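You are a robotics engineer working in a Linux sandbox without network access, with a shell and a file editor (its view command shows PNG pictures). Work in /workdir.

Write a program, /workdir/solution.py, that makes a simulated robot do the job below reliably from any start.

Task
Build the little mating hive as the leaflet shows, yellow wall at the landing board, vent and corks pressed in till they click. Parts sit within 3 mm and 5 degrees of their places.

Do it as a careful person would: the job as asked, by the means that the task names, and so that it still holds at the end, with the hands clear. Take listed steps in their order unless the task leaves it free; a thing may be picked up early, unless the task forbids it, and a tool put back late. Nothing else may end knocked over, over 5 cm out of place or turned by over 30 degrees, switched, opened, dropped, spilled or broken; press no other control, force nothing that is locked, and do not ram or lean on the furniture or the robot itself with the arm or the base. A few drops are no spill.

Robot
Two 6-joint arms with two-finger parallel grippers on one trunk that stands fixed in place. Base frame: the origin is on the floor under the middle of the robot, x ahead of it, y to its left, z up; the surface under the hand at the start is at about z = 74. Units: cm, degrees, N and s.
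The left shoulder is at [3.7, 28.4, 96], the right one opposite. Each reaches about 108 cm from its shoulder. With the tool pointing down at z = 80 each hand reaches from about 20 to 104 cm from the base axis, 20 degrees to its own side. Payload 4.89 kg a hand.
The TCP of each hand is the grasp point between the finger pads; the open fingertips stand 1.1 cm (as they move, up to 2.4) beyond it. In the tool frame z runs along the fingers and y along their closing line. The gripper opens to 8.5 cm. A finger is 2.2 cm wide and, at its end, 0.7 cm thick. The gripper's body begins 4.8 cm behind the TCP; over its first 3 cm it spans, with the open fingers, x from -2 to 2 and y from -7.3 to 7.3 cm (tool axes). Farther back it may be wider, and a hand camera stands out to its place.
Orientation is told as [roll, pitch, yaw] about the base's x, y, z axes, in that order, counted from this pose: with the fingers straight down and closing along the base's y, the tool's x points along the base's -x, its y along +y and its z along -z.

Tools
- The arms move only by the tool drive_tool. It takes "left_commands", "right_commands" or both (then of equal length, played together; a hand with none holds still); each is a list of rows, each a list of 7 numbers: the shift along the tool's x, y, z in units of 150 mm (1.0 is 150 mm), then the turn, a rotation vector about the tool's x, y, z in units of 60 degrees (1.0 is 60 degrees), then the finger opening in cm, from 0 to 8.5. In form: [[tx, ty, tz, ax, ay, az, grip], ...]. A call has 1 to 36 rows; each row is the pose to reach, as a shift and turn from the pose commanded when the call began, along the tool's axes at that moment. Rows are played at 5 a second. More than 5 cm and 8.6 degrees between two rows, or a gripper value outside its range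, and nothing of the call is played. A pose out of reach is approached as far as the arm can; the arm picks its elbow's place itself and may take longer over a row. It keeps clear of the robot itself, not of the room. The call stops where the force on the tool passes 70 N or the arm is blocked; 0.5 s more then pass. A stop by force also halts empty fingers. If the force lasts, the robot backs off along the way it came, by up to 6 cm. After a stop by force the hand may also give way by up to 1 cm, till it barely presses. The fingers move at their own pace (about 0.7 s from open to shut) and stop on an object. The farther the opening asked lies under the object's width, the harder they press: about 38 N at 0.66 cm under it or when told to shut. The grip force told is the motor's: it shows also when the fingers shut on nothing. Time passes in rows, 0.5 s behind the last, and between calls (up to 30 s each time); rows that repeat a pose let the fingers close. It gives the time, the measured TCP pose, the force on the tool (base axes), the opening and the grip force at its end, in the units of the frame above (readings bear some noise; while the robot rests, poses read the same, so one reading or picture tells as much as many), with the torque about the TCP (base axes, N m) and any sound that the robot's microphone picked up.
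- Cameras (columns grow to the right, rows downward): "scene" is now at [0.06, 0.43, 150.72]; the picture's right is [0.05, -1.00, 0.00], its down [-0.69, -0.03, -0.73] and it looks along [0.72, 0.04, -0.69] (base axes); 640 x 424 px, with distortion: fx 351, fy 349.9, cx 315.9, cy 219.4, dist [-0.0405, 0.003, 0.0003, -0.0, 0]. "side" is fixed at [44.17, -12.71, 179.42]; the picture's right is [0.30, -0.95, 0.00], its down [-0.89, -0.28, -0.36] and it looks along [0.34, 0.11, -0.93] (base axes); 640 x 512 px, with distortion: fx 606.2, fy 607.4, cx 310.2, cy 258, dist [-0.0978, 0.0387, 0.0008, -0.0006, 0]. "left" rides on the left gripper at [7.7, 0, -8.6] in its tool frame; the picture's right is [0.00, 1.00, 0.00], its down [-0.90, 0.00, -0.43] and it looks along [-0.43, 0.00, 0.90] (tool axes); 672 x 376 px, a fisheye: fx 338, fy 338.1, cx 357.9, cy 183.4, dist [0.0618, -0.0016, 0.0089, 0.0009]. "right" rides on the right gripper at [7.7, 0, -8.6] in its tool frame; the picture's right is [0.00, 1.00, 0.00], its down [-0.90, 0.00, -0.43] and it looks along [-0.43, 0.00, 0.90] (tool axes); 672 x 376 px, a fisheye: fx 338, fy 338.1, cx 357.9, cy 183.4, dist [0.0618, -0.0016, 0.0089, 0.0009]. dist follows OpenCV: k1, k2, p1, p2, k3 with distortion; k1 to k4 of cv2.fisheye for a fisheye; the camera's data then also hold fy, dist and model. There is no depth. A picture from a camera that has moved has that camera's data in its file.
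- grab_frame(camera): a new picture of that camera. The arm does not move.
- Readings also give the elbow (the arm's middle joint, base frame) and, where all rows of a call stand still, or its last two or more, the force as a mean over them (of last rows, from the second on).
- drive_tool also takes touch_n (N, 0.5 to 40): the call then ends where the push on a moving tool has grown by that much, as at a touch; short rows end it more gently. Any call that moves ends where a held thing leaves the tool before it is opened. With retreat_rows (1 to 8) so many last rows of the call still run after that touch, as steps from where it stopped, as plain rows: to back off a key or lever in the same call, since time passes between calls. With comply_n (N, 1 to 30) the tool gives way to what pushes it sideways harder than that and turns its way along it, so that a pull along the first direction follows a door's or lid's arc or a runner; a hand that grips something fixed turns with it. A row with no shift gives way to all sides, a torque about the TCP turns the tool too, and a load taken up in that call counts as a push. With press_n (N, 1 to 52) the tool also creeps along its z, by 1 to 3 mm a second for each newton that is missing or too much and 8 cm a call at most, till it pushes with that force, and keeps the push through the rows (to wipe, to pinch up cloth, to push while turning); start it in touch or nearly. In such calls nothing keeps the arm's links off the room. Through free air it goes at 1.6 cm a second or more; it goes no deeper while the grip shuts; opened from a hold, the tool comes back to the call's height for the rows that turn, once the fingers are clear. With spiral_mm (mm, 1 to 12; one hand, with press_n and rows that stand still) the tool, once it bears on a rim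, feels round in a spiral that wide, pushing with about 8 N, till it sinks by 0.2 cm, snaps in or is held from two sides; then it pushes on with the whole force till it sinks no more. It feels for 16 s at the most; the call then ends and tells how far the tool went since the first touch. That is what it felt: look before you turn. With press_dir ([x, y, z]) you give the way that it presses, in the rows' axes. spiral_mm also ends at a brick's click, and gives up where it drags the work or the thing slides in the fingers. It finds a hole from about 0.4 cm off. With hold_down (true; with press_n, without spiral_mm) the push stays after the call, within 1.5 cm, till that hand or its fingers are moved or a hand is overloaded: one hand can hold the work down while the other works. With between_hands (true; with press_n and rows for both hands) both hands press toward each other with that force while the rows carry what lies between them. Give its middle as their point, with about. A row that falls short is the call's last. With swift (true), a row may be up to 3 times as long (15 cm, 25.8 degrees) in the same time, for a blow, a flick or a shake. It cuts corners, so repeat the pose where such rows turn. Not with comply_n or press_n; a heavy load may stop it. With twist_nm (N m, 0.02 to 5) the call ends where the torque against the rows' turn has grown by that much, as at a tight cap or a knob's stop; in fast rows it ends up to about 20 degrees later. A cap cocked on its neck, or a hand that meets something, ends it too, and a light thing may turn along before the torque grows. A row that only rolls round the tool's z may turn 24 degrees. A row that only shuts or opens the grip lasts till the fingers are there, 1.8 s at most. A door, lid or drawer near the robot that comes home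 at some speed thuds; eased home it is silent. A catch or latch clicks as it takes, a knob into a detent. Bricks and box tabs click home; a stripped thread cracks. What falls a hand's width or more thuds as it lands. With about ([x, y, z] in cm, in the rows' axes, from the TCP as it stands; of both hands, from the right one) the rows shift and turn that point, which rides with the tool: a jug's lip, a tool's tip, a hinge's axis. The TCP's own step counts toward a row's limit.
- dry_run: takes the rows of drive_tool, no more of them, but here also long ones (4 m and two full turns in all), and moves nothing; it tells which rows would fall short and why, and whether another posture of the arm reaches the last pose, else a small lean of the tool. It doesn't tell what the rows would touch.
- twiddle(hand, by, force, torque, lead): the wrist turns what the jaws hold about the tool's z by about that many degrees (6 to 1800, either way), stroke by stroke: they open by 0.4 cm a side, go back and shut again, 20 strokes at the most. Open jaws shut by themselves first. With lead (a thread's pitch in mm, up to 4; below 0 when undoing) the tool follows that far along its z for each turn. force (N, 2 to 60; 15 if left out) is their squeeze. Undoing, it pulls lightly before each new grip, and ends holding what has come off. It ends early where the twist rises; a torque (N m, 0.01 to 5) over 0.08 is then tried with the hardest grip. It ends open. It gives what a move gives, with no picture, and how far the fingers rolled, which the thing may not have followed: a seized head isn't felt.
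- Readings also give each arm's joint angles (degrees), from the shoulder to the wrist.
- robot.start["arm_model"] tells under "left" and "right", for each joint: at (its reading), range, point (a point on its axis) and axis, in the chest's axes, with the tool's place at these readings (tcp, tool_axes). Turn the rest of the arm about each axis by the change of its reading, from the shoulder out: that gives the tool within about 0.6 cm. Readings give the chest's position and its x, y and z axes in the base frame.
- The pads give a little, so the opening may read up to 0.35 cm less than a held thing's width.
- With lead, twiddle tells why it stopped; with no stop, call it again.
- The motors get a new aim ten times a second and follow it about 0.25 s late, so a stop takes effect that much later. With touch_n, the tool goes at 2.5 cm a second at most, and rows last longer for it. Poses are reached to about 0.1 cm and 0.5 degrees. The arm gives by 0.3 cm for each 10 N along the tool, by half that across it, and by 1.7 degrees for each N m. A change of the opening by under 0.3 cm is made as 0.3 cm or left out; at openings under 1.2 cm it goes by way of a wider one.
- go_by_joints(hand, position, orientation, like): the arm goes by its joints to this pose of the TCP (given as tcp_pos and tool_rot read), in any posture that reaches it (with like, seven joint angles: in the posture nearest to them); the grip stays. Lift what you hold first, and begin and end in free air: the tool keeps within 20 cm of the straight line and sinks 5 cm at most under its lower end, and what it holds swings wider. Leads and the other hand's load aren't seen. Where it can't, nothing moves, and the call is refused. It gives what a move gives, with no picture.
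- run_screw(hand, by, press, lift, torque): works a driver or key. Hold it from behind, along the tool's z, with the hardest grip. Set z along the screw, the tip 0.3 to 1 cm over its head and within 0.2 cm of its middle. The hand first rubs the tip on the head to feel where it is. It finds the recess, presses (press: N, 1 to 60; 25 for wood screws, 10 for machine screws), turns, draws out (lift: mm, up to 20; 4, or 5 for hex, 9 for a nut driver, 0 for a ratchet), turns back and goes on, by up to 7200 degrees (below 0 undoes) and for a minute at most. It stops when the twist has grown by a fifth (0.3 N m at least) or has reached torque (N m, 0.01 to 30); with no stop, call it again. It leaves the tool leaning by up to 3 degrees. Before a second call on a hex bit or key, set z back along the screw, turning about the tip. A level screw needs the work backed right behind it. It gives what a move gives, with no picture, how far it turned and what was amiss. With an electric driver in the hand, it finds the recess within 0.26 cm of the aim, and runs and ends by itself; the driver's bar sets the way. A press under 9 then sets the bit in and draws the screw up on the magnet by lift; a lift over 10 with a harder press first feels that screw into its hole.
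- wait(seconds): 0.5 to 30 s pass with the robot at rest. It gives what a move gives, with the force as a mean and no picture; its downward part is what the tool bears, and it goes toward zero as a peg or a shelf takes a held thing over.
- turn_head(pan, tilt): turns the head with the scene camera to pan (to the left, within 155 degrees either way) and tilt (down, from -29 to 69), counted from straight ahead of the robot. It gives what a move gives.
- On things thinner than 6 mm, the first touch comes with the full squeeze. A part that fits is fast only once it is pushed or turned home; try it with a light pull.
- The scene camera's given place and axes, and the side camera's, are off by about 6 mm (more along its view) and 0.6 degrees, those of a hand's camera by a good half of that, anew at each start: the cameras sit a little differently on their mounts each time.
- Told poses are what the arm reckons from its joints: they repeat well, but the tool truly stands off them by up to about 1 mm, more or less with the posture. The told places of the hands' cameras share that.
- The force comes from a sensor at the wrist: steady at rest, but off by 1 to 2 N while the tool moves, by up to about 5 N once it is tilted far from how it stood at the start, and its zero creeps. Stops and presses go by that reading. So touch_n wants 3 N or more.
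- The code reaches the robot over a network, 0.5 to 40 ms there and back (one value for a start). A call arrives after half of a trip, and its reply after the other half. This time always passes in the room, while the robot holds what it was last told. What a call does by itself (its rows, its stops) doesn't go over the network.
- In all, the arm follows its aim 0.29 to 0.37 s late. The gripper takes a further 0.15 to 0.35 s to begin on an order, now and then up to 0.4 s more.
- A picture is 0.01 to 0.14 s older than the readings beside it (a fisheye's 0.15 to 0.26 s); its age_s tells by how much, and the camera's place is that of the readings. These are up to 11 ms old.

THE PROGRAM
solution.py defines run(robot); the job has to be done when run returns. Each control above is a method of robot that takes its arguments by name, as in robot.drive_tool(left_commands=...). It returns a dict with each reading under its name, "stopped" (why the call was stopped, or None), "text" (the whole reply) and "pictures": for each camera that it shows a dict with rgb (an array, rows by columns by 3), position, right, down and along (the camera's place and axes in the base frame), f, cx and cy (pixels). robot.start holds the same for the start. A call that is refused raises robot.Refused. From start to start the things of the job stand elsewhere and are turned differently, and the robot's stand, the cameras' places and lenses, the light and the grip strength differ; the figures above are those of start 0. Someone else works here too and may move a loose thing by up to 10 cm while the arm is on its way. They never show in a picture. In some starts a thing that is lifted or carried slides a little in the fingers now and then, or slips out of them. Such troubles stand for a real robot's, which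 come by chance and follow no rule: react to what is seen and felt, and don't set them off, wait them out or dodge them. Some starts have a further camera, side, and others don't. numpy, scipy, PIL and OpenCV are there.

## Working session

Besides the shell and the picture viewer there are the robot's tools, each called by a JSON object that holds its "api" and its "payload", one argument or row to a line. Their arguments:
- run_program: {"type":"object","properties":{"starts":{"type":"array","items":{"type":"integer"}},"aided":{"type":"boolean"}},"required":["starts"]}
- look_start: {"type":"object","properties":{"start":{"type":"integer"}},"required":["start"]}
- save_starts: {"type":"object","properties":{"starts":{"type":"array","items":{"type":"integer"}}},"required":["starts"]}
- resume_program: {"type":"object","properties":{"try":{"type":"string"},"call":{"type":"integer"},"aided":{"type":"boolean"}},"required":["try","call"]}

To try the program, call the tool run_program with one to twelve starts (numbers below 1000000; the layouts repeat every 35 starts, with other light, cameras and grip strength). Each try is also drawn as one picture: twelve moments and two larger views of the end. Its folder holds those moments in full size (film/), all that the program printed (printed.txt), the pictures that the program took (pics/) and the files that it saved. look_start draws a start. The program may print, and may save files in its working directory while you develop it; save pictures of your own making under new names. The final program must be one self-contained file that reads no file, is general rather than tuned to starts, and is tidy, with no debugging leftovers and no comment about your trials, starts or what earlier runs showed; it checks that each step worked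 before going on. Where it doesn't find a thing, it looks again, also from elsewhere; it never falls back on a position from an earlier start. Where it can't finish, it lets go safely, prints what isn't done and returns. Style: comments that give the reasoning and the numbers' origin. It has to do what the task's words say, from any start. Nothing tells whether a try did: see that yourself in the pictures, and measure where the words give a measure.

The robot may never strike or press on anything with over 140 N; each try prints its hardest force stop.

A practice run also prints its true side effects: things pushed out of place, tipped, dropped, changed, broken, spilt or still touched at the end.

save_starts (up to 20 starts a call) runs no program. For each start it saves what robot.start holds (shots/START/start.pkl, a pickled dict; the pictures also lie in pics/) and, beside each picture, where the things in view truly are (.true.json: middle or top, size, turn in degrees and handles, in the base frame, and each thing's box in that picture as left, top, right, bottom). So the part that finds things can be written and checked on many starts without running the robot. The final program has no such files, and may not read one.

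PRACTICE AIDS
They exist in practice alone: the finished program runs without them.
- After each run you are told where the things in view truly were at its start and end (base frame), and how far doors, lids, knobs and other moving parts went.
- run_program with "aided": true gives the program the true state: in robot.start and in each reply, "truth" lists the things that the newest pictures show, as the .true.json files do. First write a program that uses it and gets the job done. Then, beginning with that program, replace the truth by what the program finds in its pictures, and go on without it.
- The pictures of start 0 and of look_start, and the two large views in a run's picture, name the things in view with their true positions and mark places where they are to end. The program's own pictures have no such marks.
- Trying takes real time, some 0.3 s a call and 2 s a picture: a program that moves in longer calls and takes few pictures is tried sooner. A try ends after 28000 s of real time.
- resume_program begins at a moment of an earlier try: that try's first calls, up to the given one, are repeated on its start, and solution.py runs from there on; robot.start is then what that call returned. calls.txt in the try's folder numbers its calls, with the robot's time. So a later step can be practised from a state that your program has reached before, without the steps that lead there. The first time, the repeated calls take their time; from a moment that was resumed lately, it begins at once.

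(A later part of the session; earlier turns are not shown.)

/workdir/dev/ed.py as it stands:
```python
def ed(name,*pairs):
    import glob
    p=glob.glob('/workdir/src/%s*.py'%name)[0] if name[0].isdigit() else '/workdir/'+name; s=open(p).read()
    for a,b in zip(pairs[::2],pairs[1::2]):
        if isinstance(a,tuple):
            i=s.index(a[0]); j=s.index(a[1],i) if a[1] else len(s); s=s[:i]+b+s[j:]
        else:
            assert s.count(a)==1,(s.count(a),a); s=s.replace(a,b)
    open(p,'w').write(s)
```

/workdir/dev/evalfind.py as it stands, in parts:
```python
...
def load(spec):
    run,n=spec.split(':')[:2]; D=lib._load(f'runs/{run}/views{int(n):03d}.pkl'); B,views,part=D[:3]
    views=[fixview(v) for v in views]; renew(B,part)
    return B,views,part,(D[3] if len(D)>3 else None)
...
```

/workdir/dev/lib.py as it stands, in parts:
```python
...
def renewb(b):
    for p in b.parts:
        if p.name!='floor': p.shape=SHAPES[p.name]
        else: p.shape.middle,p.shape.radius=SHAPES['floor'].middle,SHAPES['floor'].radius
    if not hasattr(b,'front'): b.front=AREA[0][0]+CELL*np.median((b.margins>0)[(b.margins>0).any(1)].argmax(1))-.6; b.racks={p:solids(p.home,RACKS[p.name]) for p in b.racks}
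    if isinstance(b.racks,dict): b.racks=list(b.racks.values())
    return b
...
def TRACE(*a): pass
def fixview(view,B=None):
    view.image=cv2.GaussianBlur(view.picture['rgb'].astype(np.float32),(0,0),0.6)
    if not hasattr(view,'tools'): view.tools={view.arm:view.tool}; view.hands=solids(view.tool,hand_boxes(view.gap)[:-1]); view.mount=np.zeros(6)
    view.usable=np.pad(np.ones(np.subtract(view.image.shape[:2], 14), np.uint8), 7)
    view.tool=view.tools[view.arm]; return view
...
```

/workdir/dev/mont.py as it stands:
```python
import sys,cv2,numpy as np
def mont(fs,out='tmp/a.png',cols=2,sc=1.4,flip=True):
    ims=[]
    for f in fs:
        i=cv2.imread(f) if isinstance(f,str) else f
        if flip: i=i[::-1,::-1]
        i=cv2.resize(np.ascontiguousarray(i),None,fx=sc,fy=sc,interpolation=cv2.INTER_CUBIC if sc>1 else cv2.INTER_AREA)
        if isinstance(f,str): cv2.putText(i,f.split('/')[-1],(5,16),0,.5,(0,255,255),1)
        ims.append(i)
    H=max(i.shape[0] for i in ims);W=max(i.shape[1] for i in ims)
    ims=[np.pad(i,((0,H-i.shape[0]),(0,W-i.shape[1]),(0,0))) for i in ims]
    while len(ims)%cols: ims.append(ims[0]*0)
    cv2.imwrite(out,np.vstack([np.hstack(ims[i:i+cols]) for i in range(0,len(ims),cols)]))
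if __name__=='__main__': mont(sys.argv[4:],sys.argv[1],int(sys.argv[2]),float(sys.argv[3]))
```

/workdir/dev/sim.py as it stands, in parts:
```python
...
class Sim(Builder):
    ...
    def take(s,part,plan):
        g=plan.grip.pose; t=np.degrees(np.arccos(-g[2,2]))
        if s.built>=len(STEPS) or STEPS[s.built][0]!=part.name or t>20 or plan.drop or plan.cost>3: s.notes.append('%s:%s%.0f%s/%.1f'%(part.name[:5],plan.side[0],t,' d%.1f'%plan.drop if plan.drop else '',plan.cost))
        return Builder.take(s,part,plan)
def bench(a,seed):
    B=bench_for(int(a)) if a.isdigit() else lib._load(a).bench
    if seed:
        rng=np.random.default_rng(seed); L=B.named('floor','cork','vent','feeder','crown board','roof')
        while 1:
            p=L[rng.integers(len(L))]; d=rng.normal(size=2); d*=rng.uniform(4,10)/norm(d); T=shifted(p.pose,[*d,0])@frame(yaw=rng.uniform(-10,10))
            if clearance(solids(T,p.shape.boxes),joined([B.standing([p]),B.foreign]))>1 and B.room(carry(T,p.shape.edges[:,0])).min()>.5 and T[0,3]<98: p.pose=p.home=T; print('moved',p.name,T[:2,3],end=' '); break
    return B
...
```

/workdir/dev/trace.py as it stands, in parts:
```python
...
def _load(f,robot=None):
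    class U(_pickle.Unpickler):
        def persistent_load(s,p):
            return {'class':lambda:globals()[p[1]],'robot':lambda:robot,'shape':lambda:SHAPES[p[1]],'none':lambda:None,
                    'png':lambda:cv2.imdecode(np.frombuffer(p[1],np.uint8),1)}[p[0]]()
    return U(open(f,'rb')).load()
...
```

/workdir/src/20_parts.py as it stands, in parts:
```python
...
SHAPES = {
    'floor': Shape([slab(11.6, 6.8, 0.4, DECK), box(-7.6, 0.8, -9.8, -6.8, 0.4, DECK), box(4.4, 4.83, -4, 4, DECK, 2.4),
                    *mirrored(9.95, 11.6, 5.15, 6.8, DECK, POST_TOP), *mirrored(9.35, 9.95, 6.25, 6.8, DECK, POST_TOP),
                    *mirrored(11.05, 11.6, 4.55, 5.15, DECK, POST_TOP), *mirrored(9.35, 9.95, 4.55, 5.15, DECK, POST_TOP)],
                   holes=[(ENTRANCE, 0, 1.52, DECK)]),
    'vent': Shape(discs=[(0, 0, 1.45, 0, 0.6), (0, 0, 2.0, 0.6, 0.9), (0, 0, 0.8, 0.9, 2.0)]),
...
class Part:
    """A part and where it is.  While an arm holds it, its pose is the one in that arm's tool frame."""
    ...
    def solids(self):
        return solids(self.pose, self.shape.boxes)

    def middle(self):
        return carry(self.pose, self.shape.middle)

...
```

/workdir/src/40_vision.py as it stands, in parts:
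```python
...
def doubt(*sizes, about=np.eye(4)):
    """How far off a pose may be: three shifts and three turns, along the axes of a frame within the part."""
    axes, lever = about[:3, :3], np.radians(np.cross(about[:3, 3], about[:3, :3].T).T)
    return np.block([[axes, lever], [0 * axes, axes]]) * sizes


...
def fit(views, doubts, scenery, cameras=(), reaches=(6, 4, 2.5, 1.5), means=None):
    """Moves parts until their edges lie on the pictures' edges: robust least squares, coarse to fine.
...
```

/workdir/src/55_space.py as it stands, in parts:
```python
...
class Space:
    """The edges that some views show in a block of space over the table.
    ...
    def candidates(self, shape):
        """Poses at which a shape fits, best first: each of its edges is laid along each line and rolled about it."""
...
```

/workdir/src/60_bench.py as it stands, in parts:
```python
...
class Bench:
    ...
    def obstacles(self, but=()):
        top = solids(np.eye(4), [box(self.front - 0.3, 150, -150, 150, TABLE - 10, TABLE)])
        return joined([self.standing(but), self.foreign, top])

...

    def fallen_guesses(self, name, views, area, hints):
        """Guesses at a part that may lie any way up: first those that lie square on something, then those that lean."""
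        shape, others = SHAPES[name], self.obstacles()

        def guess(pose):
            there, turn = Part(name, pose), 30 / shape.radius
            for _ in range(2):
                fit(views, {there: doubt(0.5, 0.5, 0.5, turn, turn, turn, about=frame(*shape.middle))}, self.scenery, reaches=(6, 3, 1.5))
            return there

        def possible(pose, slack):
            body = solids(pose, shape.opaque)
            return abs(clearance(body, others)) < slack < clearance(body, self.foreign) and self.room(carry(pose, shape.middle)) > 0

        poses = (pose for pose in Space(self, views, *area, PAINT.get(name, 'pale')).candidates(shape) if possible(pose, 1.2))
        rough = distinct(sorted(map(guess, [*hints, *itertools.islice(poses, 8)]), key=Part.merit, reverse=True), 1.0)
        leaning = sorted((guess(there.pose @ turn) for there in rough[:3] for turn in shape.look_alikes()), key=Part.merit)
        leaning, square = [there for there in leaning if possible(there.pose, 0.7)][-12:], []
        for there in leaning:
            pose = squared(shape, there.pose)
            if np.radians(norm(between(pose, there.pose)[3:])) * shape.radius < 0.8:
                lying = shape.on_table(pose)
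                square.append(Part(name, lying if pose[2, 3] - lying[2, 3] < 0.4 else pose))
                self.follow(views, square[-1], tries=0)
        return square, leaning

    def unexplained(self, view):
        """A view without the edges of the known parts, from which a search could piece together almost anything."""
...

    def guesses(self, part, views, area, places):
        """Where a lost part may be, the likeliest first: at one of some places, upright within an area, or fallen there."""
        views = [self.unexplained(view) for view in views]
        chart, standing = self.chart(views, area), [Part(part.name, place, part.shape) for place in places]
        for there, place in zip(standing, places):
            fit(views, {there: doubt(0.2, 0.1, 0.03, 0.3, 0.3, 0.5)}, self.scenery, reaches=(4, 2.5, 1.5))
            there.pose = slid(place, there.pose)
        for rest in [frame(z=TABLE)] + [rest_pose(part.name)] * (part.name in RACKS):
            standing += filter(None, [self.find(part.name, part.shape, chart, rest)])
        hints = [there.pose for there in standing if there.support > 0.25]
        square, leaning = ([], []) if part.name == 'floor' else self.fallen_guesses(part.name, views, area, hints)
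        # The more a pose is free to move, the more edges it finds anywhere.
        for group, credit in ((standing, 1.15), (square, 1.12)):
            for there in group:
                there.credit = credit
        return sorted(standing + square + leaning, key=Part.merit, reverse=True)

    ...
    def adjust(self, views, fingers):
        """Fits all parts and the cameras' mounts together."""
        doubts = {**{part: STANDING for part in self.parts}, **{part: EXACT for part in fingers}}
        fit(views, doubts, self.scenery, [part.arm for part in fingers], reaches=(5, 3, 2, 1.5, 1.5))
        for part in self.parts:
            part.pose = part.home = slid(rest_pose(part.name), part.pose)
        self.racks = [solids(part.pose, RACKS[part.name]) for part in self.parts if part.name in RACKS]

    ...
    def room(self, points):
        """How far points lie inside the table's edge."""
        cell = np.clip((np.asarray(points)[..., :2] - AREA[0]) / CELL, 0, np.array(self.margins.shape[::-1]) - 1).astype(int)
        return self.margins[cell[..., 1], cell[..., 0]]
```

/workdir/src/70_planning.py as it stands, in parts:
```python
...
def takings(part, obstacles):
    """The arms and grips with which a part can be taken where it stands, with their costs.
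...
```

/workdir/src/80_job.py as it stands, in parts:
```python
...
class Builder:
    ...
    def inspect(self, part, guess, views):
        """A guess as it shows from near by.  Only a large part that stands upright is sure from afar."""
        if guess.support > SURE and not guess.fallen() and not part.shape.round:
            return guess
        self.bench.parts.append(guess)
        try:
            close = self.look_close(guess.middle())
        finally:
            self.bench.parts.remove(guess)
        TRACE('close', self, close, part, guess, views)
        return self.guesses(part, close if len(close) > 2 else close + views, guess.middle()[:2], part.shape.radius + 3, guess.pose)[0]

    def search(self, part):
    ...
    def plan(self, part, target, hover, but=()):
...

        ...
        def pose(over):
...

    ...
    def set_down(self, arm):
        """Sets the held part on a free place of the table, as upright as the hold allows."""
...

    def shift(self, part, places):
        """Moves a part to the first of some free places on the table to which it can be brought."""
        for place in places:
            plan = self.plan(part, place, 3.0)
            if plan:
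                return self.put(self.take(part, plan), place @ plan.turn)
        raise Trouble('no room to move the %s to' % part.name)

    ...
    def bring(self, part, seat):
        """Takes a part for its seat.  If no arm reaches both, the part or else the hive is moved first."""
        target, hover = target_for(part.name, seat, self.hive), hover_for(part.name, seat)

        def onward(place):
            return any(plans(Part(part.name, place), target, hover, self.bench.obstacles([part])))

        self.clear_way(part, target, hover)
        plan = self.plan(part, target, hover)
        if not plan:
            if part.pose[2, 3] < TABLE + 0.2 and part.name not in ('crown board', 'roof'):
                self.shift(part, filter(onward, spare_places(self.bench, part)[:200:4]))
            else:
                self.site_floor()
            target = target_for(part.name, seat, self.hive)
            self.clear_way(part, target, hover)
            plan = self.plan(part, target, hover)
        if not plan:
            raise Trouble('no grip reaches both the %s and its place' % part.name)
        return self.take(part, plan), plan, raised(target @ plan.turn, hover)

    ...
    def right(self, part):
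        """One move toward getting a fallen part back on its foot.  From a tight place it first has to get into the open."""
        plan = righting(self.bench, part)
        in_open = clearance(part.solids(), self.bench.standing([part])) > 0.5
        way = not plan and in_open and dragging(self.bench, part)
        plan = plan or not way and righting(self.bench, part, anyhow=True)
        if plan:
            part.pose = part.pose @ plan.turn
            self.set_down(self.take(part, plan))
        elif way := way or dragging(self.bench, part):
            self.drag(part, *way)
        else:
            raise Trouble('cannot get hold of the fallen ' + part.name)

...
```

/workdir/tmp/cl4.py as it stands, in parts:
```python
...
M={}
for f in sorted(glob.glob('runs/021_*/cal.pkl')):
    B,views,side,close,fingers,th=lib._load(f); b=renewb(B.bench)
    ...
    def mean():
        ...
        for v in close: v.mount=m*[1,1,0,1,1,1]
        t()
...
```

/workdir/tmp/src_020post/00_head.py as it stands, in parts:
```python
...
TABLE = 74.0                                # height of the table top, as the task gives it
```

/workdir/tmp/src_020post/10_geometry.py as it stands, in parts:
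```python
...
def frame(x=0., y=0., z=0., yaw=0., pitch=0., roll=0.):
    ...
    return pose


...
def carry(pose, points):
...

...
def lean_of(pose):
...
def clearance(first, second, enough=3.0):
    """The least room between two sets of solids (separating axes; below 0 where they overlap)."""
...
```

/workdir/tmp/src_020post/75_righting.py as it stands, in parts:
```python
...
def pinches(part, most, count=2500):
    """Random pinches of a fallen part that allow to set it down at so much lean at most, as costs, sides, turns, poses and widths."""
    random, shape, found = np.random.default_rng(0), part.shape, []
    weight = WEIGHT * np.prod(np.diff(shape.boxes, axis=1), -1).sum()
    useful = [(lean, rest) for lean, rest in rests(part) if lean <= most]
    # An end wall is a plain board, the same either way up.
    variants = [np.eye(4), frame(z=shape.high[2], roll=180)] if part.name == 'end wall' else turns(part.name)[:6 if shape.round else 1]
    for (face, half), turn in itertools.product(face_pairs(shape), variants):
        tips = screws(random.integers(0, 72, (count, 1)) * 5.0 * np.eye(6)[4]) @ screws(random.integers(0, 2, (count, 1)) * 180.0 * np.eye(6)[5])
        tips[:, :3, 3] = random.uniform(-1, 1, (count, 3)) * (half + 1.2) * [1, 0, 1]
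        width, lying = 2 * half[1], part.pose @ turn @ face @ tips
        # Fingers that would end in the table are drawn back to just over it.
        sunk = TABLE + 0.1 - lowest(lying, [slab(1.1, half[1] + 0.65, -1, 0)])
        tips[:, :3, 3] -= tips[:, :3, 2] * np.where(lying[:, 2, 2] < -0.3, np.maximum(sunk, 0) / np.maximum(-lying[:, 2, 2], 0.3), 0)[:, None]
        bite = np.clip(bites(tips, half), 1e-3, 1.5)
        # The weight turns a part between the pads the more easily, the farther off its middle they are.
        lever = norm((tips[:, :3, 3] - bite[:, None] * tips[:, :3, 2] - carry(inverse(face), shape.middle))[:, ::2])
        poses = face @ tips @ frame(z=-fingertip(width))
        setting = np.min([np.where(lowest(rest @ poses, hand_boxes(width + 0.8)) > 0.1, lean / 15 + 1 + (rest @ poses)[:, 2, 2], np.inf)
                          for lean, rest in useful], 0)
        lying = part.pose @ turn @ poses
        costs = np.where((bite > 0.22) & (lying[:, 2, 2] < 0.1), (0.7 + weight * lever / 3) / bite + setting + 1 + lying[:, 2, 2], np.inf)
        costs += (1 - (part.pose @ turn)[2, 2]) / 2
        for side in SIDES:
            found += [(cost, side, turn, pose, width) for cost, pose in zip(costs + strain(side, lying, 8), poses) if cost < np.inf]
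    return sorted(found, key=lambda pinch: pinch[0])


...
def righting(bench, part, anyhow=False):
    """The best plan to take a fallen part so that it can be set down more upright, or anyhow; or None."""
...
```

```bash
cd /workdir && cat > tmp/cal2.py <<'EOF'
from lib import *
import lib,glob
for f in sorted(glob.glob('runs/021_*/cal.pkl')):
    B,views,side,close,fingers,th=lib._load(f); b=renewb(B.bench)
    allc=[v for p,c in close for v in c]
    for v in views+side+allc: fixview(v)
    def report(tag):
        o=[]
        for p,c in close:
            g=Part(p.name,p.pose); b.parts.remove(p); D=doubt(.3,.3,.3,5,5,5,about=frame(*g.shape.middle))
            fit(c,{g:D},b.scenery); s=g.support; g.pose=p.pose
            fit(c,{g:D},b.scenery,c); o.append('%s %s %.2f/%.2f x%.2f'%(c[0].arm.side[0],p.name[:4],s,g.support,np.mean([v.mount[0]+.42*v.mount[4] for v in c]))); b.parts.append(p)
            for v in c: v.mount=np.zeros(6)
        print('  ',tag,o,*[a.mount for a in B.arms.values()])
    print(f); report('before')
    for k in range(2): b.adjust(views+side,fingers); report('after ')
    b.adjust(views+side+allc,fingers); report('close ')
EOF
./py tmp/cal2.py
```

```text
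runs/021_start108/cal.pkl
   before ['r excl 0.57/0.76 x0.01', 'r gate 0.54/0.71 x0.05', 'l vent 0.47/0.59 x-0.06', 'l cork 0.49/0.73 x-0.07'] [ 0.13  0.26 -0.39 -0.12  0.3   0.05] [ 0.06  0.23  0.81  0.02  0.19 -0.1 ]
   after  ['r excl 0.64/0.76 x0.00', 'r gate 0.60/0.71 x0.03', 'l vent 0.48/0.59 x-0.05', 'l cork 0.51/0.73 x-0.06'] [ 0.12  0.25 -0.38 -0.09  0.31  0.02] [ 0.07  0.21  0.82  0.03  0.22 -0.1 ]
   after  ['r excl 0.66/0.77 x0.02', 'r gate 0.62/0.71 x0.03', 'l vent 0.49/0.58 x-0.05', 'l cork 0.52/0.73 x-0.06'] [ 0.12  0.25 -0.38 -0.09  0.31  0.02] [ 0.08  0.21  0.82  0.03  0.21 -0.1 ]
   close  ['r excl 0.76/0.77 x0.01', 'r gate 0.68/0.71 x-0.00', 'l vent 0.52/0.59 x-0.03', 'l cork 0.57/0.73 x-0.05'] [ 0.09  0.19 -0.37 -0.13  0.32  0.01] [ 0.11  0.21  0.8   0.04  0.18 -0.08]
runs/021_start110/cal.pkl
   before ['r excl 0.70/0.87 x0.02', 'r gate 0.58/0.71 x0.06', 'l vent 0.48/0.58 x-0.08', 'l cork 0.50/0.81 x-0.10'] [ 0.31  0.05 -0.44 -0.02  0.14  0.14] [ 0.02  0.34 -0.01 -0.56  0.18  0.08]
   after  ['r excl 0.75/0.88 x0.02', 'r gate 0.61/0.75 x0.05', 'l vent 0.52/0.58 x-0.04', 'l cork 0.57/0.81 x-0.06'] [ 0.28  0.06 -0.41  0.04  0.1   0.16] [ 0.03  0.36 -0.04 -0.44  0.17  0.1 ]
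   after  ['r excl 0.76/0.88 x0.02', 'r gate 0.62/0.75 x0.05', 'l vent 0.52/0.58 x-0.04', 'l cork 0.57/0.81 x-0.06'] [ 0.28  0.06 -0.41  0.04  0.1   0.16] [ 0.03  0.35 -0.04 -0.44  0.17  0.1 ]
   close  ['r excl 0.87/0.88 x0.01', 'r gate 0.71/0.75 x0.02', 'l vent 0.51/0.58 x-0.05', 'l cork 0.53/0.80 x-0.07'] [ 0.3   0.06 -0.34  0.04  0.07  0.15] [ 0.09  0.32 -0.04 -0.47  0.09  0.16]
runs/021_start111/cal.pkl
   before ['r excl 0.72/0.74 x-0.00', 'l gate 0.52/0.74 x0.05', 'r vent 0.55/0.57 x-0.00', 'l cork 0.58/0.77 x0.05'] [ 0.12 -0.05  0.02  0.16 -0.05 -0.15] [-0.26  0.46  0.46 -0.03  0.37 -0.11]
   after  ['r excl 0.69/0.74 x-0.02', 'l gate 0.67/0.75 x0.03', 'r vent 0.53/0.57 x-0.02', 'l cork 0.65/0.77 x0.03'] [ 0.11 -0.07  0.04 -0.04  0.03 -0.09] [-0.26  0.41  0.54 -0.16  0.41 -0.06]
   after  ['r excl 0.68/0.74 x-0.02', 'l gate 0.68/0.75 x0.03', 'r vent 0.52/0.56 x-0.03', 'l cork 0.65/0.77 x0.03'] [ 0.12 -0.06  0.04 -0.03  0.03 -0.09] [-0.26  0.41  0.54 -0.16  0.41 -0.06]
   close  ['r excl 0.73/0.74 x0.00', 'l gate 0.72/0.75 x0.01', 'r vent 0.56/0.57 x0.00', 'l cork 0.66/0.78 x0.01'] [ 0.18 -0.06  0.08 -0.06 -0.07 -0.1 ] [-0.27  0.45  0.43 -0.13  0.37 -0.03]
runs/021_start116/cal.pkl
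   before ['r excl 0.69/0.75 x-0.02', 'r gate 0.72/0.75 x-0.01', 'l vent 0.53/0.57 x0.03', 'l cork 0.69/0.74 x0.00'] [ 0.35  0.06 -1.1   0.02  0.01 -0.32] [ 0.08  0.08 -0.37 -0.03 -0.18 -0.07]
   after  ['r excl 0.69/0.75 x-0.02', 'r gate 0.71/0.71 x-0.02', 'l vent 0.53/0.56 x0.03', 'l cork 0.67/0.73 x0.00'] [ 0.34  0.01 -1.07 -0.2   0.02 -0.26] [ 0.09  0.05 -0.37 -0.12 -0.2  -0.02]
   after  ['r excl 0.69/0.75 x-0.02', 'r gate 0.71/0.71 x-0.02', 'l vent 0.53/0.56 x0.03', 'l cork 0.68/0.74 x0.00'] [ 0.34  0.02 -1.07 -0.2   0.02 -0.26] [ 0.09  0.05 -0.37 -0.12 -0.2  -0.02]
   close  ['r excl 0.73/0.76 x-0.01', 'r gate 0.73/0.75 x-0.00', 'l vent 0.55/0.56 x0.02', 'l cork 0.65/0.74 x-0.01'] [ 0.39  0.03 -0.99 -0.17 -0.06 -0.24] [ 0.08  0.02 -0.37 -0.11 -0.21  0.03]
```

```bash
cd /workdir && cat > tmp/e3.py <<'EOF'
from ed import ed
ed('60','''    def guesses(self, part, views, area, places):''','''    def align(self, views, guess):
        """Shifts some views of a guess alike, till they agree.  The tool stands up to 1 mm off its told pose."""
        spread = doubt(0.3, 0.3, 0.3, 5, 5, 5, about=frame(*guess.shape.middle))
        fit(views, {copy.copy(guess): spread}, self.scenery, views)
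        for view, shared in itertools.product(views, [sum(view.mount for view in views) / max(1, len(views))]):
            view.mount = shared * [1, 1, 0, 1, 1, 1]

    def guesses(self, part, views, area, places):''')
ed('80','''        TRACE('close', self, close, part, guess, views)
''','''        TRACE('close', self, close, part, guess, views)
        self.bench.align(close, guess)
''')
ed('60',('        for view, shared in itertools.product(views, [sum','    def guesses'),'''        mounts = [view.mount for view in views]
        for view in views:
            view.mount = np.mean(mounts, 0) * [1, 1, 0, 1, 1, 1]

''')
EOF
./py tmp/e3.py
cat > tmp/v1.py <<'EOF'
from lib import *
import lib
from evalfind import load
B,views,part,th=load('020_start112:214'); print(len(views),part.name,part.middle(),[(p.name,p.middle().round(1),round(lean_of(p.pose))) for p in B.bench.parts])
cv2.imwrite('tmp/g1.png',np.vstack([np.hstack([v.picture['rgb'][:,:,::-1] for v in (views*4)[i:i+2]]) for i in (0,2)]))
EOF
./py tmp/v1.py; grep -n "guess\|TROUBLE\|STEP\|INDUCED\|NOTE" runs/020_start112/log.txt | cut -c1-180
```

```text
4 yellow wall [ 69.85 -19.35  98.67] [('roof', array([80.7, 55.5, 76.9]), 0), ('floor', array([ 64.4, -29.6,  81.1]), 0), ('crown board', array([83.6, 39.3, 75.1]), 0), ('feeder', array([ 85. , -39. ,  78.7]), 0), ('excluder', array([ 75.8, -22.2,  79.4]), 0), ('frame', array([ 87. , -16.9,  80. ]), 0), ('frame', array([ 87. , -20.5,  80. ]), 0), ('frame', array([ 87. , -27.7,  80. ]), 0), ('frame', array([ 87. , -24.1,  80. ]), 0), ('gate', array([65.2,  1. , 77.2]), 0), ('cork', array([ 65.2, -10.8,  75. ]), 0), ('cork', array([66.3, 19.5, 75. ]), 0)]
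14: 50 STEP 0 vent t=478
28: 70 STEP 1 end wall t=545
31: 77 INDUCED DROP end wall due 13.2
33: 79    TROUBLE the part slipped out of the right hand
34: 87   guess end wall [80.13 -9.92 79.3 ] up [0. 0. 1.] sup 0.75 hits 356 TRUE-est [-0.07 -0.02  0.  ] yaw -0.2 tilt 0 (est 0.0) z [74.5, 84.1]
56:114 STEP 2 end wall t=692
59:121 INDUCED DROP end wall due 20.2
61:123    TROUBLE the part slipped out of the right hand
62:131   guess end wall [ 83.84 -12.46  78.8 ] up [0. 0. 1.] sup 0.79 hits 389 TRUE-est [ 0.04 -0.05 -0.  ] yaw -0.1 tilt 0 (est 0.0) z [74.0, 83.6]
73:131    TROUBLE no room to move the end wall to
89:149    TROUBLE no room to move the end wall to
105:167    TROUBLE no room to move the end wall to
106:167 NOTE SKIPPED end wall
107:167 STEP 3 white wall t=1009
119:197 STEP 4 yellow wall t=1120
122:204 INDUCED DROP yellow wall due 28.2
123:206    TROUBLE the part slipped out of the right hand
124:214   guess yellow wall [ 59.88 -29.36  80.4 ] up [ 0. -0.  1.] sup 0.12 hits 74 TRUE-est [-18.82  14.01  -3.1 ] yaw 15.7 tilt 87 (est 0.0) z [74.0, 80.7]
125:214   guess yellow wall [84.21 -5.31 79.3 ] up [0. 0. 1.] sup 0.08 hits 71 TRUE-est [10.1   5.41 -2.  ] yaw 15.2 tilt 87 (est 0.0) z [74.0, 80.7]
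126:232   guess yellow wall [67.71 -7.52 79.01] up [0.95 0.25 0.18] sup 0.18 hits 411 TRUE-est [5.21 1.29 5.02] yaw -2.2 tilt 87 (est 79.9) z [74.0, 80.7]
127:232   guess yellow wall [ 59.83 -29.39  80.4 ] up [ 0. -0.  1.] sup 0.12 hits 115 TRUE-est [-18.81  14.11  -3.1 ] yaw 15.5 tilt 87 (est 0.0) z [74.0, 80.7]
128:232   guess yellow wall [ 59.83 -29.39  80.4 ] up [ 0. -0.  1.] sup 0.12 hits 115 TRUE-est [-18.81  14.11  -3.1 ] yaw 15.5 tilt 87 (est 0.0) z [74.0, 80.7]
129:232   guess yellow wall [84.16 -5.34 79.3 ] up [0. 0. 1.] sup 0.07 hits 169 TRUE-est [10.05  5.37 -2.  ] yaw 15.0 tilt 87 (est 0.0) z [74.0, 80.7]
130:232   guess yellow wall [ 82.64 -14.29  84.45] up [0.8  0.02 0.6 ] sup 0.17 hits 277 TRUE-est [  0.09   3.9  -11.03] yaw 25.7 tilt 87 (est 52.8) z [74.0, 80.7]
131:232   guess yellow wall [ 59.83 -29.39  80.4 ] up [ 0. -0.  1.] sup 0.12 hits 115 TRUE-est [-18.81  14.11  -3.1 ] yaw 15.5 tilt 87 (est 0.0) z [74.0, 80.7]
132:232   guess yellow wall [ 59.83 -29.39  80.4 ] up [ 0. -0.  1.] sup 0.12 hits 115 TRUE-est [-18.81  14.11  -3.1 ] yaw 15.5 tilt 87 (est 0.0) z [74.0, 80.7]
133:232   guess yellow wall [84.16 -5.34 79.3 ] up [0. 0. 1.] sup 0.07 hits 169 TRUE-est [10.05  5.37 -2.  ] yaw 15.0 tilt 87 (est 0.0) z [74.0, 80.7]
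134:232   guess yellow wall [ 82.44 -36.67  93.02] up [0.9  0.31 0.3 ] sup 0.21 hits 214 TRUE-est [11.34 29.09 -4.06] yaw 20.5 tilt 87 (est 72.6) z [74.0, 80.7]
135:232   guess yellow wall [ 82.11 -34.38  86.71] up [-0.4   0.43  0.81] sup 0.14 hits 261 TRUE-est [-4.97 25.62  5.69] yaw 0.8 tilt 87 (est 35.9) z [74.0, 80.7]
136:232   guess yellow wall [75.36 37.14 84.03] up [ 0.95 -0.18  0.24] sup 0.19 hits 163 TRUE-est [-26.93  39.68   5.99] yaw -2.6 tilt 87 (est 76.0) z [74.0, 80.7]
137:232   guess yellow wall [ 59.83 -29.39  80.4 ] up [ 0. -0.  1.] sup 0.12 hits 115 TRUE-est [-18.81  14.11  -3.1 ] yaw 15.5 tilt 87 (est 0.0) z [74.0, 80.7]
138:232   guess yellow wall [ 82.77 -36.82  93.19] up [0.92 0.29 0.25] sup 0.19 hits 314 TRUE-est [-13.26 -28.51  -4.58] yaw 13.3 tilt 87 (est 75.4) z [74.0, 80.7]
139:232   guess yellow wall [ 85.39 -39.07  92.73] up [0.94 0.3  0.18] sup 0.15 hits 238 TRUE-est [20.23 27.15 -4.87] yaw 41.1 tilt 87 (est 79.4) z [74.0, 80.7]
140:232   guess yellow wall [94.33 28.13 83.85] up [ 0.12 -0.98 -0.13] sup 0.29 hits 287 TRUE-est [12.94 21.11 36.7 ] yaw -2.5 tilt 87 (est 97.7) z [74.0, 80.7]
141:232   guess yellow wall [ 59.83 -29.39  80.4 ] up [ 0. -0.  1.] sup 0.12 hits 115 TRUE-est [-18.81  14.11  -3.1 ] yaw 15.5 tilt 87 (est 0.0) z [74.0, 80.7]
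142:232   guess yellow wall [82.8  42.1  83.23] up [-0.91  0.22 -0.35] sup 0.19 hits 184 TRUE-est [-23.93  48.2   -1.69] yaw -33.6 tilt 87 (est 110.6) z [74.0, 80.7]
143:232   guess yellow wall [83.6  39.19 81.86] up [ 0.97 -0.1   0.24] sup 0.16 hits 215 TRUE-est [43.22 26.57 -5.04] yaw 28.4 tilt 87 (est 76.1) z [74.0, 80.7]
144:232   guess yellow wall [82.8  42.07 83.25] up [-0.91  0.22 -0.35] sup 0.18 hits 177 TRUE-est [-23.81  48.23  -1.67] yaw -33.5 tilt 87 (est 110.6) z [74.0, 80.7]
145:232   guess yellow wall [76.54 42.5  82.91] up [ 0.98 -0.13  0.18] sup 0.21 hits 132 TRUE-est [-21.42 -48.96   3.56] yaw 39.5 tilt 87 (est 79.7) z [74.0, 80.7]
146:232   guess yellow wall [ 59.83 -29.39  80.4 ] up [ 0. -0.  1.] sup 0.12 hits 115 TRUE-est [-18.81  14.11  -3.1 ] yaw 15.5 tilt 87 (est 0.0) z [74.0, 80.7]
147:232   guess yellow wall [84.16 -5.34 79.3 ] up [0. 0. 1.] sup 0.07 hits 169 TRUE-est [10.05  5.37 -2.  ] yaw 15.0 tilt 87 (est 0.0) z [74.0, 80.7]
148:232   guess yellow wall [ 59.83 -29.39  80.4 ] up [ 0. -0.  1.] sup 0.12 hits 115 TRUE-est [-18.81  14.11  -3.1 ] yaw 15.5 tilt 87 (est 0.0) z [74.0, 80.7]
149:232   guess yellow wall [84.16 -5.34 79.3 ] up [0. 0. 1.] sup 0.07 hits 169 TRUE-est [10.05  5.37 -2.  ] yaw 15.0 tilt 87 (est 0.0) z [74.0, 80.7]
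150:232    TROUBLE cannot find the yellow wall
151:232 NOTE SKIPPED yellow wall
```

View /workdir/tmp/g1.png

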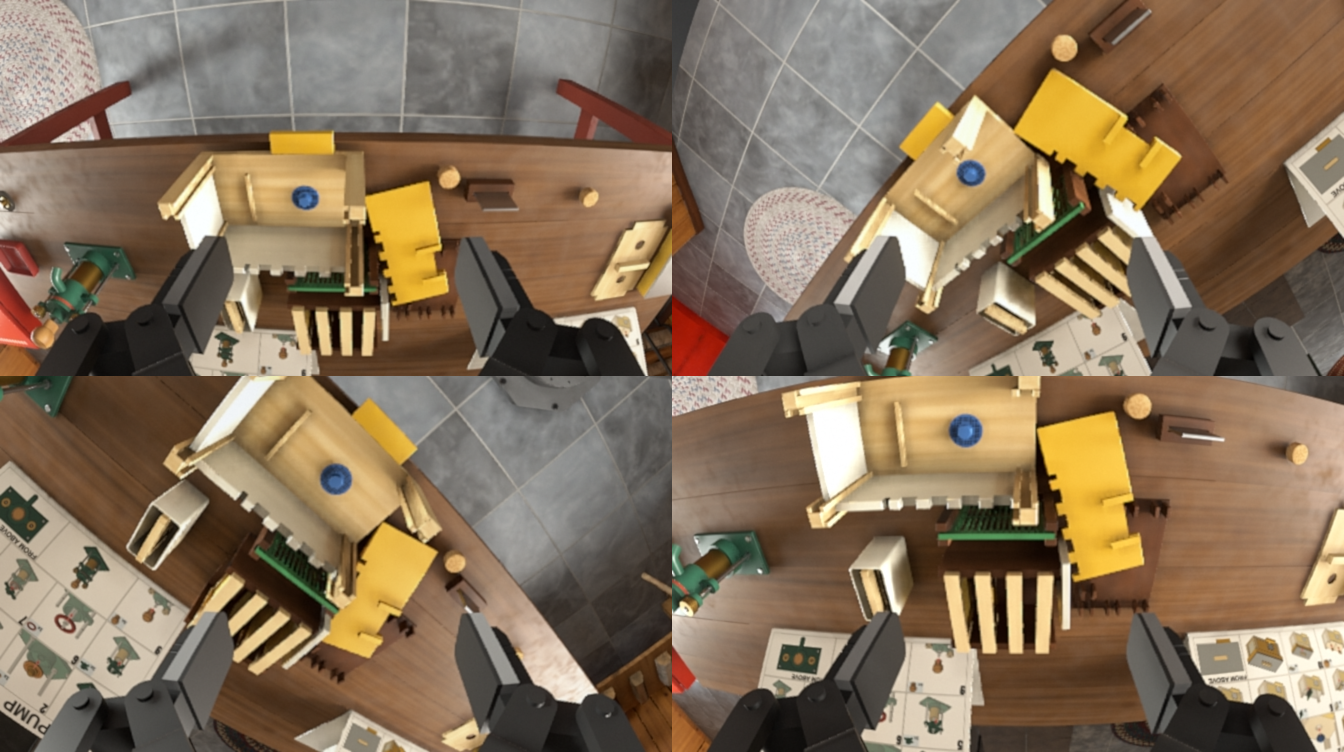

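```bash
cd /workdir && cat > tmp/v2.py <<'EOF'
from lib import *
import lib
from evalfind import load
B,views,part,th=load('020_start112:214'); b=B.bench; c=part.middle()[:2]; shape=part.shape
views=[b.unexplained(v) for v in views]; others=b.obstacles()
S=Space(b,views,c-22,c+22,'yellow')
for pose in itertools.islice(S.candidates(shape),12):
    body=solids(pose,shape.opaque); g=Part(part.name,pose)
    fit(views,{g:doubt(.5,.5,.5,3,3,3,about=frame(*shape.middle))},b.scenery,reaches=(6,3,1.5))
    print(carry(pose,shape.middle),pose[:3,2],'clear %.2f foreign %.2f'%(clearance(body,others),clearance(body,b.foreign)),'sup %.2f'%g.support,[round(clearance(body,r),1) for r in b.racks])
print(b.racks[-1][:,:6])
EOF
./py tmp/v2.py; sed -n 60,76p runs/020_start112/log.txt | cut -c1-200
```

```text
[ 74.15 -10.56  77.4 ] [ 0.22 -0.97  0.12] clear -1.58 foreign 3.00 sup 0.68 [np.float64(-0.5), np.float64(0.3), np.float64(1.2), 3.0, 3.0, 3.0, np.float64(2.5), np.float64(-0.3), 3.0, 3.0, np.float64(-1.6)]
[ 73.61 -10.52  78.24] [ 0.22 -0.96  0.2 ] clear -1.55 foreign 3.00 sup 0.67 [np.float64(0.2), np.float64(0.3), np.float64(1.3), 3.0, 3.0, 3.0, np.float64(2.4), np.float64(0.5), 3.0, 3.0, np.float64(-1.3)]
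[ 74.55 -10.57  76.41] [ 0.3  -0.95 -0.08] clear -1.45 foreign 3.00 sup 0.71 [np.float64(-0.8), np.float64(0.0), np.float64(1.2), 3.0, 3.0, 3.0, np.float64(2.3), np.float64(-1.4), np.float64(3.0), 3.0, np.float64(-1.5)]
[ 73.96 -10.92  77.64] [ 0.32 -0.94 -0.11] clear -1.90 foreign 3.00 sup 0.73 [np.float64(1.0), np.float64(0.1), np.float64(1.1), 3.0, 3.0, 3.0, 3.0, np.float64(0.1), 3.0, 3.0, np.float64(-1.7)]
[ 74.91 -10.46  75.4 ] [ 0.35 -0.91 -0.21] clear -4.18 foreign 3.00 sup 0.69 [np.float64(-0.9), np.float64(0.4), np.float64(1.2), 3.0, 3.0, 3.0, np.float64(2.3), np.float64(-1.9), np.float64(2.6), 3.0, np.float64(-1.4)]
[80.3  -8.98 79.58] [ 0.22 -0.97  0.11] clear -1.52 foreign 3.00 sup 0.27 [np.float64(-0.0), np.float64(0.2), np.float64(1.2), 3.0, 3.0, 3.0, np.float64(2.5), np.float64(-0.1), 3.0, 3.0, np.float64(-1.5)]
[ 74.16 -10.52  76.19] [ 0.38 -0.82 -0.42] clear -4.13 foreign 3.00 sup 0.49 [np.float64(0.4), np.float64(0.8), np.float64(1.6), 3.0, 3.0, 3.0, 3.0, np.float64(-1.7), np.float64(2.5), 3.0, np.float64(-1.2)]
[79.75 -9.04 80.52] [ 0.22 -0.97  0.12] clear -1.46 foreign 3.00 sup 0.25 [np.float64(0.3), np.float64(0.2), np.float64(1.2), 3.0, 3.0, 3.0, np.float64(2.7), np.float64(0.0), 3.0, 3.0, np.float64(-1.5)]
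[ 74.21 -10.76  76.3 ] [ 0.32 -0.94 -0.09] clear -5.29 foreign 3.00 sup 0.32 [np.float64(0.2), np.float64(-0.1), np.float64(0.9), 3.0, 3.0, 3.0, np.float64(2.9), np.float64(-0.9), 3.0, 3.0, np.float64(-1.7)]
[75.19 -9.82 74.23] [ 0.26 -0.95 -0.18] clear -6.92 foreign 3.00 sup 0.34 [np.float64(-1.1), np.float64(1.3), np.float64(1.3), 3.0, 3.0, 3.0, np.float64(1.5), np.float64(-3.0), 3.0, 3.0, np.float64(-1.3)]
[ 74.39 -10.65  75.27] [ 0.23 -0.97 -0.08] clear -1.66 foreign 3.00 sup 0.38 [np.float64(-1.4), np.float64(0.2), np.float64(1.0), 3.0, 3.0, 3.0, np.float64(0.2), np.float64(-1.7), np.float64(0.9), 3.0, np.float64(-0.5)]
[79.12 -9.08 81.43] [ 0.34 -0.94 -0.06] clear -1.40 foreign 3.00 sup 0.24 [np.float64(0.4), np.float64(-0.0), np.float64(1.2), 3.0, 3.0, 3.0, 3.0, np.float64(-0.1), 3.0, 3.0, np.float64(-1.4)]
[[ 83.84 -12.45  78.8    5.05   0.5    4.8 ]]
122    SOUND ['heard: thud']
123    TROUBLE the part slipped out of the right hand
131   guess end wall [ 83.84 -12.46  78.8 ] up [0. 0. 1.] sup 0.79 hits 389 TRUE-est [ 0.04 -0.05 -0.  ] yaw -0.1 tilt 0 (est 0.0) z [74.0, 83.6]
131   sight#131 floor  sup 0.73 hits 1777 + [ 0.04 -0.01  0.   -0.   -0.    0.06] TRUE-est [-0.04 -0.03  0.  ] yaw 0.1 tilt 0 (est 0.0) z [74.0, 87.8]
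131   sight#131 yellow wall  sup 0.71 hits 637 + [-0.04 -0.01 -0.    0.    0.    0.  ] TRUE-est [ 0.04 -0.04  0.  ] yaw -0.0 tilt 0 (est 0.0) z [74.5, 84.1]
131   sight#131 excluder  sup 0.58 hits 270 + [-0.06 -0.01  0.    0.    0.   -0.14] TRUE-est [ 0.03  0.05 -0.05] yaw 0.0 tilt 0 (est 0.0) z [74.7, 84.2]
131   sight#131 frame  sup 0.68 hits 355 + [ 0.08 -0.03  0.    0.    0.   -0.01] TRUE-est [-0.02  0.08  0.  ] yaw 0.1 tilt 0 (est 0.0) z [75.8, 84.2]
131   sight#131 frame  sup 0.64 hits 372 + [-0.07  0.03 -0.    0.    0.   -0.17] TRUE-est [-0.01 -0.05  0.  ] yaw -0.0 tilt 0 (est 0.0) z [75.8, 84.2]
131   sight#131 frame  sup 0.71 hits 345 + [-0.07  0.05  0.    0.    0.   -0.02] TRUE-est [-0.   -0.04 -0.  ] yaw -0.0 tilt 0 (est 0.0) z [75.8, 84.2]
131   sight#131 frame  sup 0.61 hits 357 + [-0.04  0.03  0.    0.    0.   -0.1 ] TRUE-est [-0.01 -0.04  0.  ] yaw 0.0 tilt 0 (est 0.0) z [75.8, 84.2]
131   sight#131 white wall  sup 0.77 hits 614 + [-0.04 -0.03  0.    0.    0.   -0.  ] TRUE-est [ 0.05 -0.04  0.  ] yaw -0.0 tilt 0 (est 0.0) z [74.5, 84.1]
131   sight#131 gate  sup 0.66 hits 171 + [ 0.03 -0.01 -0.    0.    0.   -0.3 ] TRUE-est [0.05 0.03 0.  ] yaw 0.0 tilt 0 (est 0.0) z [74.4, 80.0]
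131   sight#131 cork  sup 0.64 hits 148 + [0.01 0.01 0.   0.   0.   0.  ] TRUE-est [ 1.58 30.25  0.  ] yaw -32.9 tilt 0 (est 0.0) z [74.0, 76.0]
131    TROUBLE no room to move the end wall to
149   sight#149 roof  sup 0.73 hits 1006 + [-0.02 -0.01 -0.    0.    0.    0.04] TRUE-est [0.06 0.11 0.03] yaw -0.3 tilt 0 (est 0.0) z [74.0, 79.8]
149   sight#149 floor  sup 0.78 hits 1907 + [-0.01  0.01  0.    0.    0.   -0.01] TRUE-est [-0.04 -0.03  0.  ] yaw 0.1 tilt 0 (est 0.0) z [74.0, 87.8]
149   sight#149 crown board  sup 0.69 hits 1493 + [ 0.   -0.01  0.    0.    0.   -0.02] TRUE-est [-0.1  -0.06  0.  ] yaw 0.0 tilt 0 (est 0.0) z [74.0, 76.2]
```

```bash
cd /workdir && cat > tmp/e4.py <<'EOF'
from ed import ed
ed('60','''    def fallen_guesses(self, name, views, area, hints):
        """Guesses at a part that may lie any way up: first those that lie square on something, then those that lean."""
        shape, others = SHAPES[name], self.obstacles()
''','''    def fallen_guesses(self, name, shape, views, area, hints):
        """Guesses at a part that may lie any way up: first those that lie square on something, then those that lean."""
        others, fixed = self.obstacles(), self.obstacles(self.parts)
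''','there, turn = Part(name, pose), 30','there, turn = Part(name, pose, shape), 30',
'''            body = solids(pose, shape.opaque)
            return abs(clearance(body, others)) < slack < clearance(body, self.foreign) and self.room(carry(pose, shape.middle)) > 0
''','''            # It has to rest on something.  It may overlap a loose part, which it may have pushed aside.
            body = solids(pose, shape.opaque)
            return (max(clearance(body, others), -clearance(body, fixed)) < slack < clearance(body, self.foreign)
                    and self.room(carry(pose, shape.middle)) > 0)
''','square.append(Part(name, lying if pose[2, 3] - lying[2, 3] < 0.4 else pose))','square.append(Part(name, lying if pose[2, 3] - lying[2, 3] < 0.4 else pose, shape))',
"square, leaning = ([], []) if part.name == 'floor' else self.fallen_guesses(part.name, views, area, hints)","square, leaning = self.fallen_guesses(part.name, part.shape, views, area, hints)")
ed('75','costs += (1 - (part.pose @ turn)[2, 2]) / 2','costs += 3 * (1 - (part.pose @ turn)[2, 2])')
ed('80','''        if not plan:
            if part.pose[2, 3] < TABLE + 0.2 and''','''        if not plan:
            if not takings(part, self.bench.obstacles([part])) and (way_out := righting(self.bench, part)):
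                self.pinch(part, way_out)
            elif part.pose[2, 3] < TABLE + 0.2 and''',
'''            part.pose = part.pose @ plan.turn
            self.set_down(self.take(part, plan))
''','''            self.pinch(part, plan)
''','''    def shift(self, part, places):''','''    def pinch(self, part, plan):
        """Takes a part that no usual grip fits, and sets it down in the open."""
        part.pose = part.pose @ plan.turn
        self.set_down(self.take(part, plan))

    def shift(self, part, places):''')
EOF
./py tmp/e4.py; ls runs/020_start114/*.pkl | tr '\n' ' '; cut -c1-200 runs/020_start114/log.txt | head -12; cat > tmp/v3.py <<'EOF'
from lib import *
import lib,glob
from evalfind import load
for spec in ['020_start114:'+glob.glob('runs/020_start114/views*')[0][-7:-4],'020_start112:214','020_start112:131']:
    B,views,part,th=load(spec); b=B.bench; t=time.time()
    if spec.endswith('214'): b.racks.pop()
    G=B.guesses(part,views,part.middle()[:2],22)
    for g in G[:2]: print(spec,'%.2f %d'%(g.support,g.hits),g.middle(),'%.0f'%lean_of(g.pose),'t %.0f'%(time.time()-t))
    part.pose=G[0].pose; b.parts.append(part); t=time.time()
    p=righting(b,part); print('   righting',p and (p.side,p.grip.pose[:3,3],p.grip.width,p.cost),'t %.0f'%(time.time()-t))
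    if not p: p=righting(b,part,True); print('   anyhow',p and (p.side,p.grip.pose[:3,3],p.grip.width,p.cost),'t %.0f'%(time.time()-t))
EOF
./py tmp/v3.py; cat dev/sim.py
```

```text
runs/020_start114/surveyed.pkl runs/020_start114/v020_feeder.pkl runs/020_start114/v029_feeder.pkl runs/020_start114/v034_feeder.pkl runs/020_start114/v037_floor.pkl runs/020_start114/views051.pkl  18 SURVEY [array([ 0.24,  0.16,  0.05, -0.07, -0.14,  0.15]), array([ 0.47, -0.03, -0.57,  0.23,  0.1 , -0.34])] ['roof 0.79', 'floo 0.71', 'crow 0.70', 'feed 0.75', 'yell 0.71', 'excl 0.61', 'fram 0
 18 SITE (71.00 -29.50 74.00 y-90.0) ['feeder']
 18 PLAN feeder (69.04 -15.70 74.00 y102.6) right grip [ 0.    0.   10.63] tilt 0 drop 0 cost 0.1
 20   sight#20 feeder  sup 0.66 hits 124 [-0.02 -0.14  0.    0.    0.   -0.04] TRUE-est [0.03 0.18 0.  ] yaw 0.5 tilt 0 (est 0.0) z [74.0, 83.4]
 29   sight#29 feeder held sup 0.53 hits 169 + [-0.12 -0.06 -0.02  0.08 -0.19 -0.07] TRUE-est [ 0.08 -0.11  0.05] yaw 0.1 tilt 1 (est 0.3) z [79.4, 88.9]
 29    slid 0.53 [-0.12 -0.06 -0.03  0.08 -0.22 -0.08] TRUE-est [ 0.08 -0.11  0.06] yaw 0.1 tilt 1 (est 0.3) z [79.4, 88.9]
 29    slid 0.57 [-0.11  0.03 -0.01  0.68 -0.2  -0.14] TRUE-est [ 0.08 -0.14  0.05] yaw 0.1 tilt 1 (est 0.7) z [79.4, 88.9]
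 34   sight#34 feeder  sup 0.66 hits 118 [0.09 0.06 0.   0.   0.   0.03] TRUE-est [ 0.03 -0.12  0.  ] yaw 0.0 tilt 0 (est 0.0) z [74.0, 83.4]
 35 PLAN floor (90.94 14.37 74.00 y-89.4) left grip [-10.47  -5.67  13.75] tilt 0 drop 0 cost 0.1
 37   sight#37 floor  sup 0.80 hits 663 [-0.01  0.03  0.    0.    0.   -0.01] TRUE-est [-0.03 -0.07  0.  ] yaw 0.4 tilt 0 (est 0.0) z [74.0, 87.8]
 42    STOP stopped in row 12 (left hand): the held thing left the tool; the commanded pose is now the measured one
 42    TROUBLE the part slipped out of the left hand
020_start114:051 0.28 860 [81.55  6.31 87.11] 23 t 11
020_start114:051 0.24 802 [82.17  7.09 86.87] 29 t 11
   righting None t 21
   anyhow None t 42
020_start112:214 0.69 715 [ 74.13 -10.7   77.26] 86 t 10
020_start112:214 0.54 424 [ 74.29 -10.7   76.49] 86 t 10
   righting ('right', array([-6.15, -3.25,  3.49]), np.float64(0.9000000000000004), np.float64(6.433692355208533)) t 2
020_start112:131 0.79 383 [ 83.84 -12.46  78.8 ] 0 t 11
020_start112:131 0.80 383 [ 83.84 -12.46  78.8 ] 0 t 11
   righting ('right', array([1.64, 0.  , 9.47]), np.float64(1.0), np.float64(1.0951865926553679)) t 0
"""dev: planning-only simulation (perfect perception), python dev/sim.py LAYOUT|ckfile [seed]"""
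from lib import *
import lib
class SimArm(Arm):
    def __init__(s,side,B):
        s.side,s.B=side,B; s.holding=0.; s.heard=set(); s.aim=s.pose=tool(55,25 if side=='left' else -25,108); s.opening=s.gap=8.5; s.stopped=s.force=None
    def play(s,poses,opening=None,**o):
        if opening is not None: s.opening=s.gap=opening
        for p in poses:
            d=between(s.aim,p); assert norm(d[:3])<5 and norm(d[3:])<8.6,d
            if spare_reach(s.side,p)<-.45: s.B.notes.append('REACH %.1f'%spare_reach(s.side,p))
            s.aim=s.pose=p
        if 'press_n' in o: s.heard.add('snap')
        return True
    def grasp(s,w): s.holding=s.gap=w; return True
class Sim(Builder):
    def __init__(s,bench):
        s.bench=bench; s.arms={k:SimArm(k,s) for k in SIDES}; s.hive=bench.named('floor')[0]; s.built=0; s.astray=[]; s.notes=[]
    def look(s,arm): return None
    def look_at_hive(s,arms,covered):
        if len(arms)<2: s.notes.append('NOWATCH%d'%s.built)
        return []
    def confirm(s,*a): pass
    def check_hold(s,*a): pass
    def recheck(s): raise SystemError
    def seat_pose(s,v,n,seat): return s.hive.pose@seat
    def lower(s,arm,goal): arm.move(goal); return 0
    def feel_in(s,arm,seat,e,drop=0,lean=None): arm.move(raised(seat,drop)@inverse(s.held(arm).pose)); return True
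    def take(s,part,plan):
        g=plan.grip.pose; t=np.degrees(np.arccos(-g[2,2]))
        if s.built>=len(STEPS) or STEPS[s.built][0]!=part.name or t>20 or plan.drop or plan.cost>3: s.notes.append('%s:%s%.0f%s/%.1f'%(part.name[:5],plan.side[0],t,' d%.1f'%plan.drop if plan.drop else '',plan.cost))
        return Builder.take(s,part,plan)
def bench(a,seed):
    B=bench_for(int(a)) if a.isdigit() else lib._load(a).bench
    if seed:
        rng=np.random.default_rng(seed); L=B.named('floor','cork','vent','feeder','crown board','roof')
        while 1:
            p=L[rng.integers(len(L))]; d=rng.normal(size=2); d*=rng.uniform(4,10)/norm(d); T=shifted(p.pose,[*d,0])@frame(yaw=rng.uniform(-10,10))
            if clearance(solids(T,p.shape.boxes),joined([B.standing([p]),B.foreign]))>1 and B.room(carry(T,p.shape.edges[:,0])).min()>.5 and T[0,3]<98: p.pose=p.home=T; print('moved',p.name,T[:2,3],end=' '); break
    return B
if __name__=='__main__':
  seed=int(sys.argv[1])
  for a in sys.argv[2:]:
    S=Sim(bench(a,seed and seed+int(a))); t=time.time()
    try:
        S.site_floor(); t1=time.time()-t; S.notes.append('site '+lib._p(S.hive.pose)+' %.0fs'%t1)
        while S.built<len(STEPS): S.build_in()
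        [S.clear_off(a) for a in S.arms.values()]; r='ok'
    except Trouble as e: r='FAIL '+str(e)
    print(a,r,'%.0fs'%(time.time()-t),*S.notes,flush=True)
```

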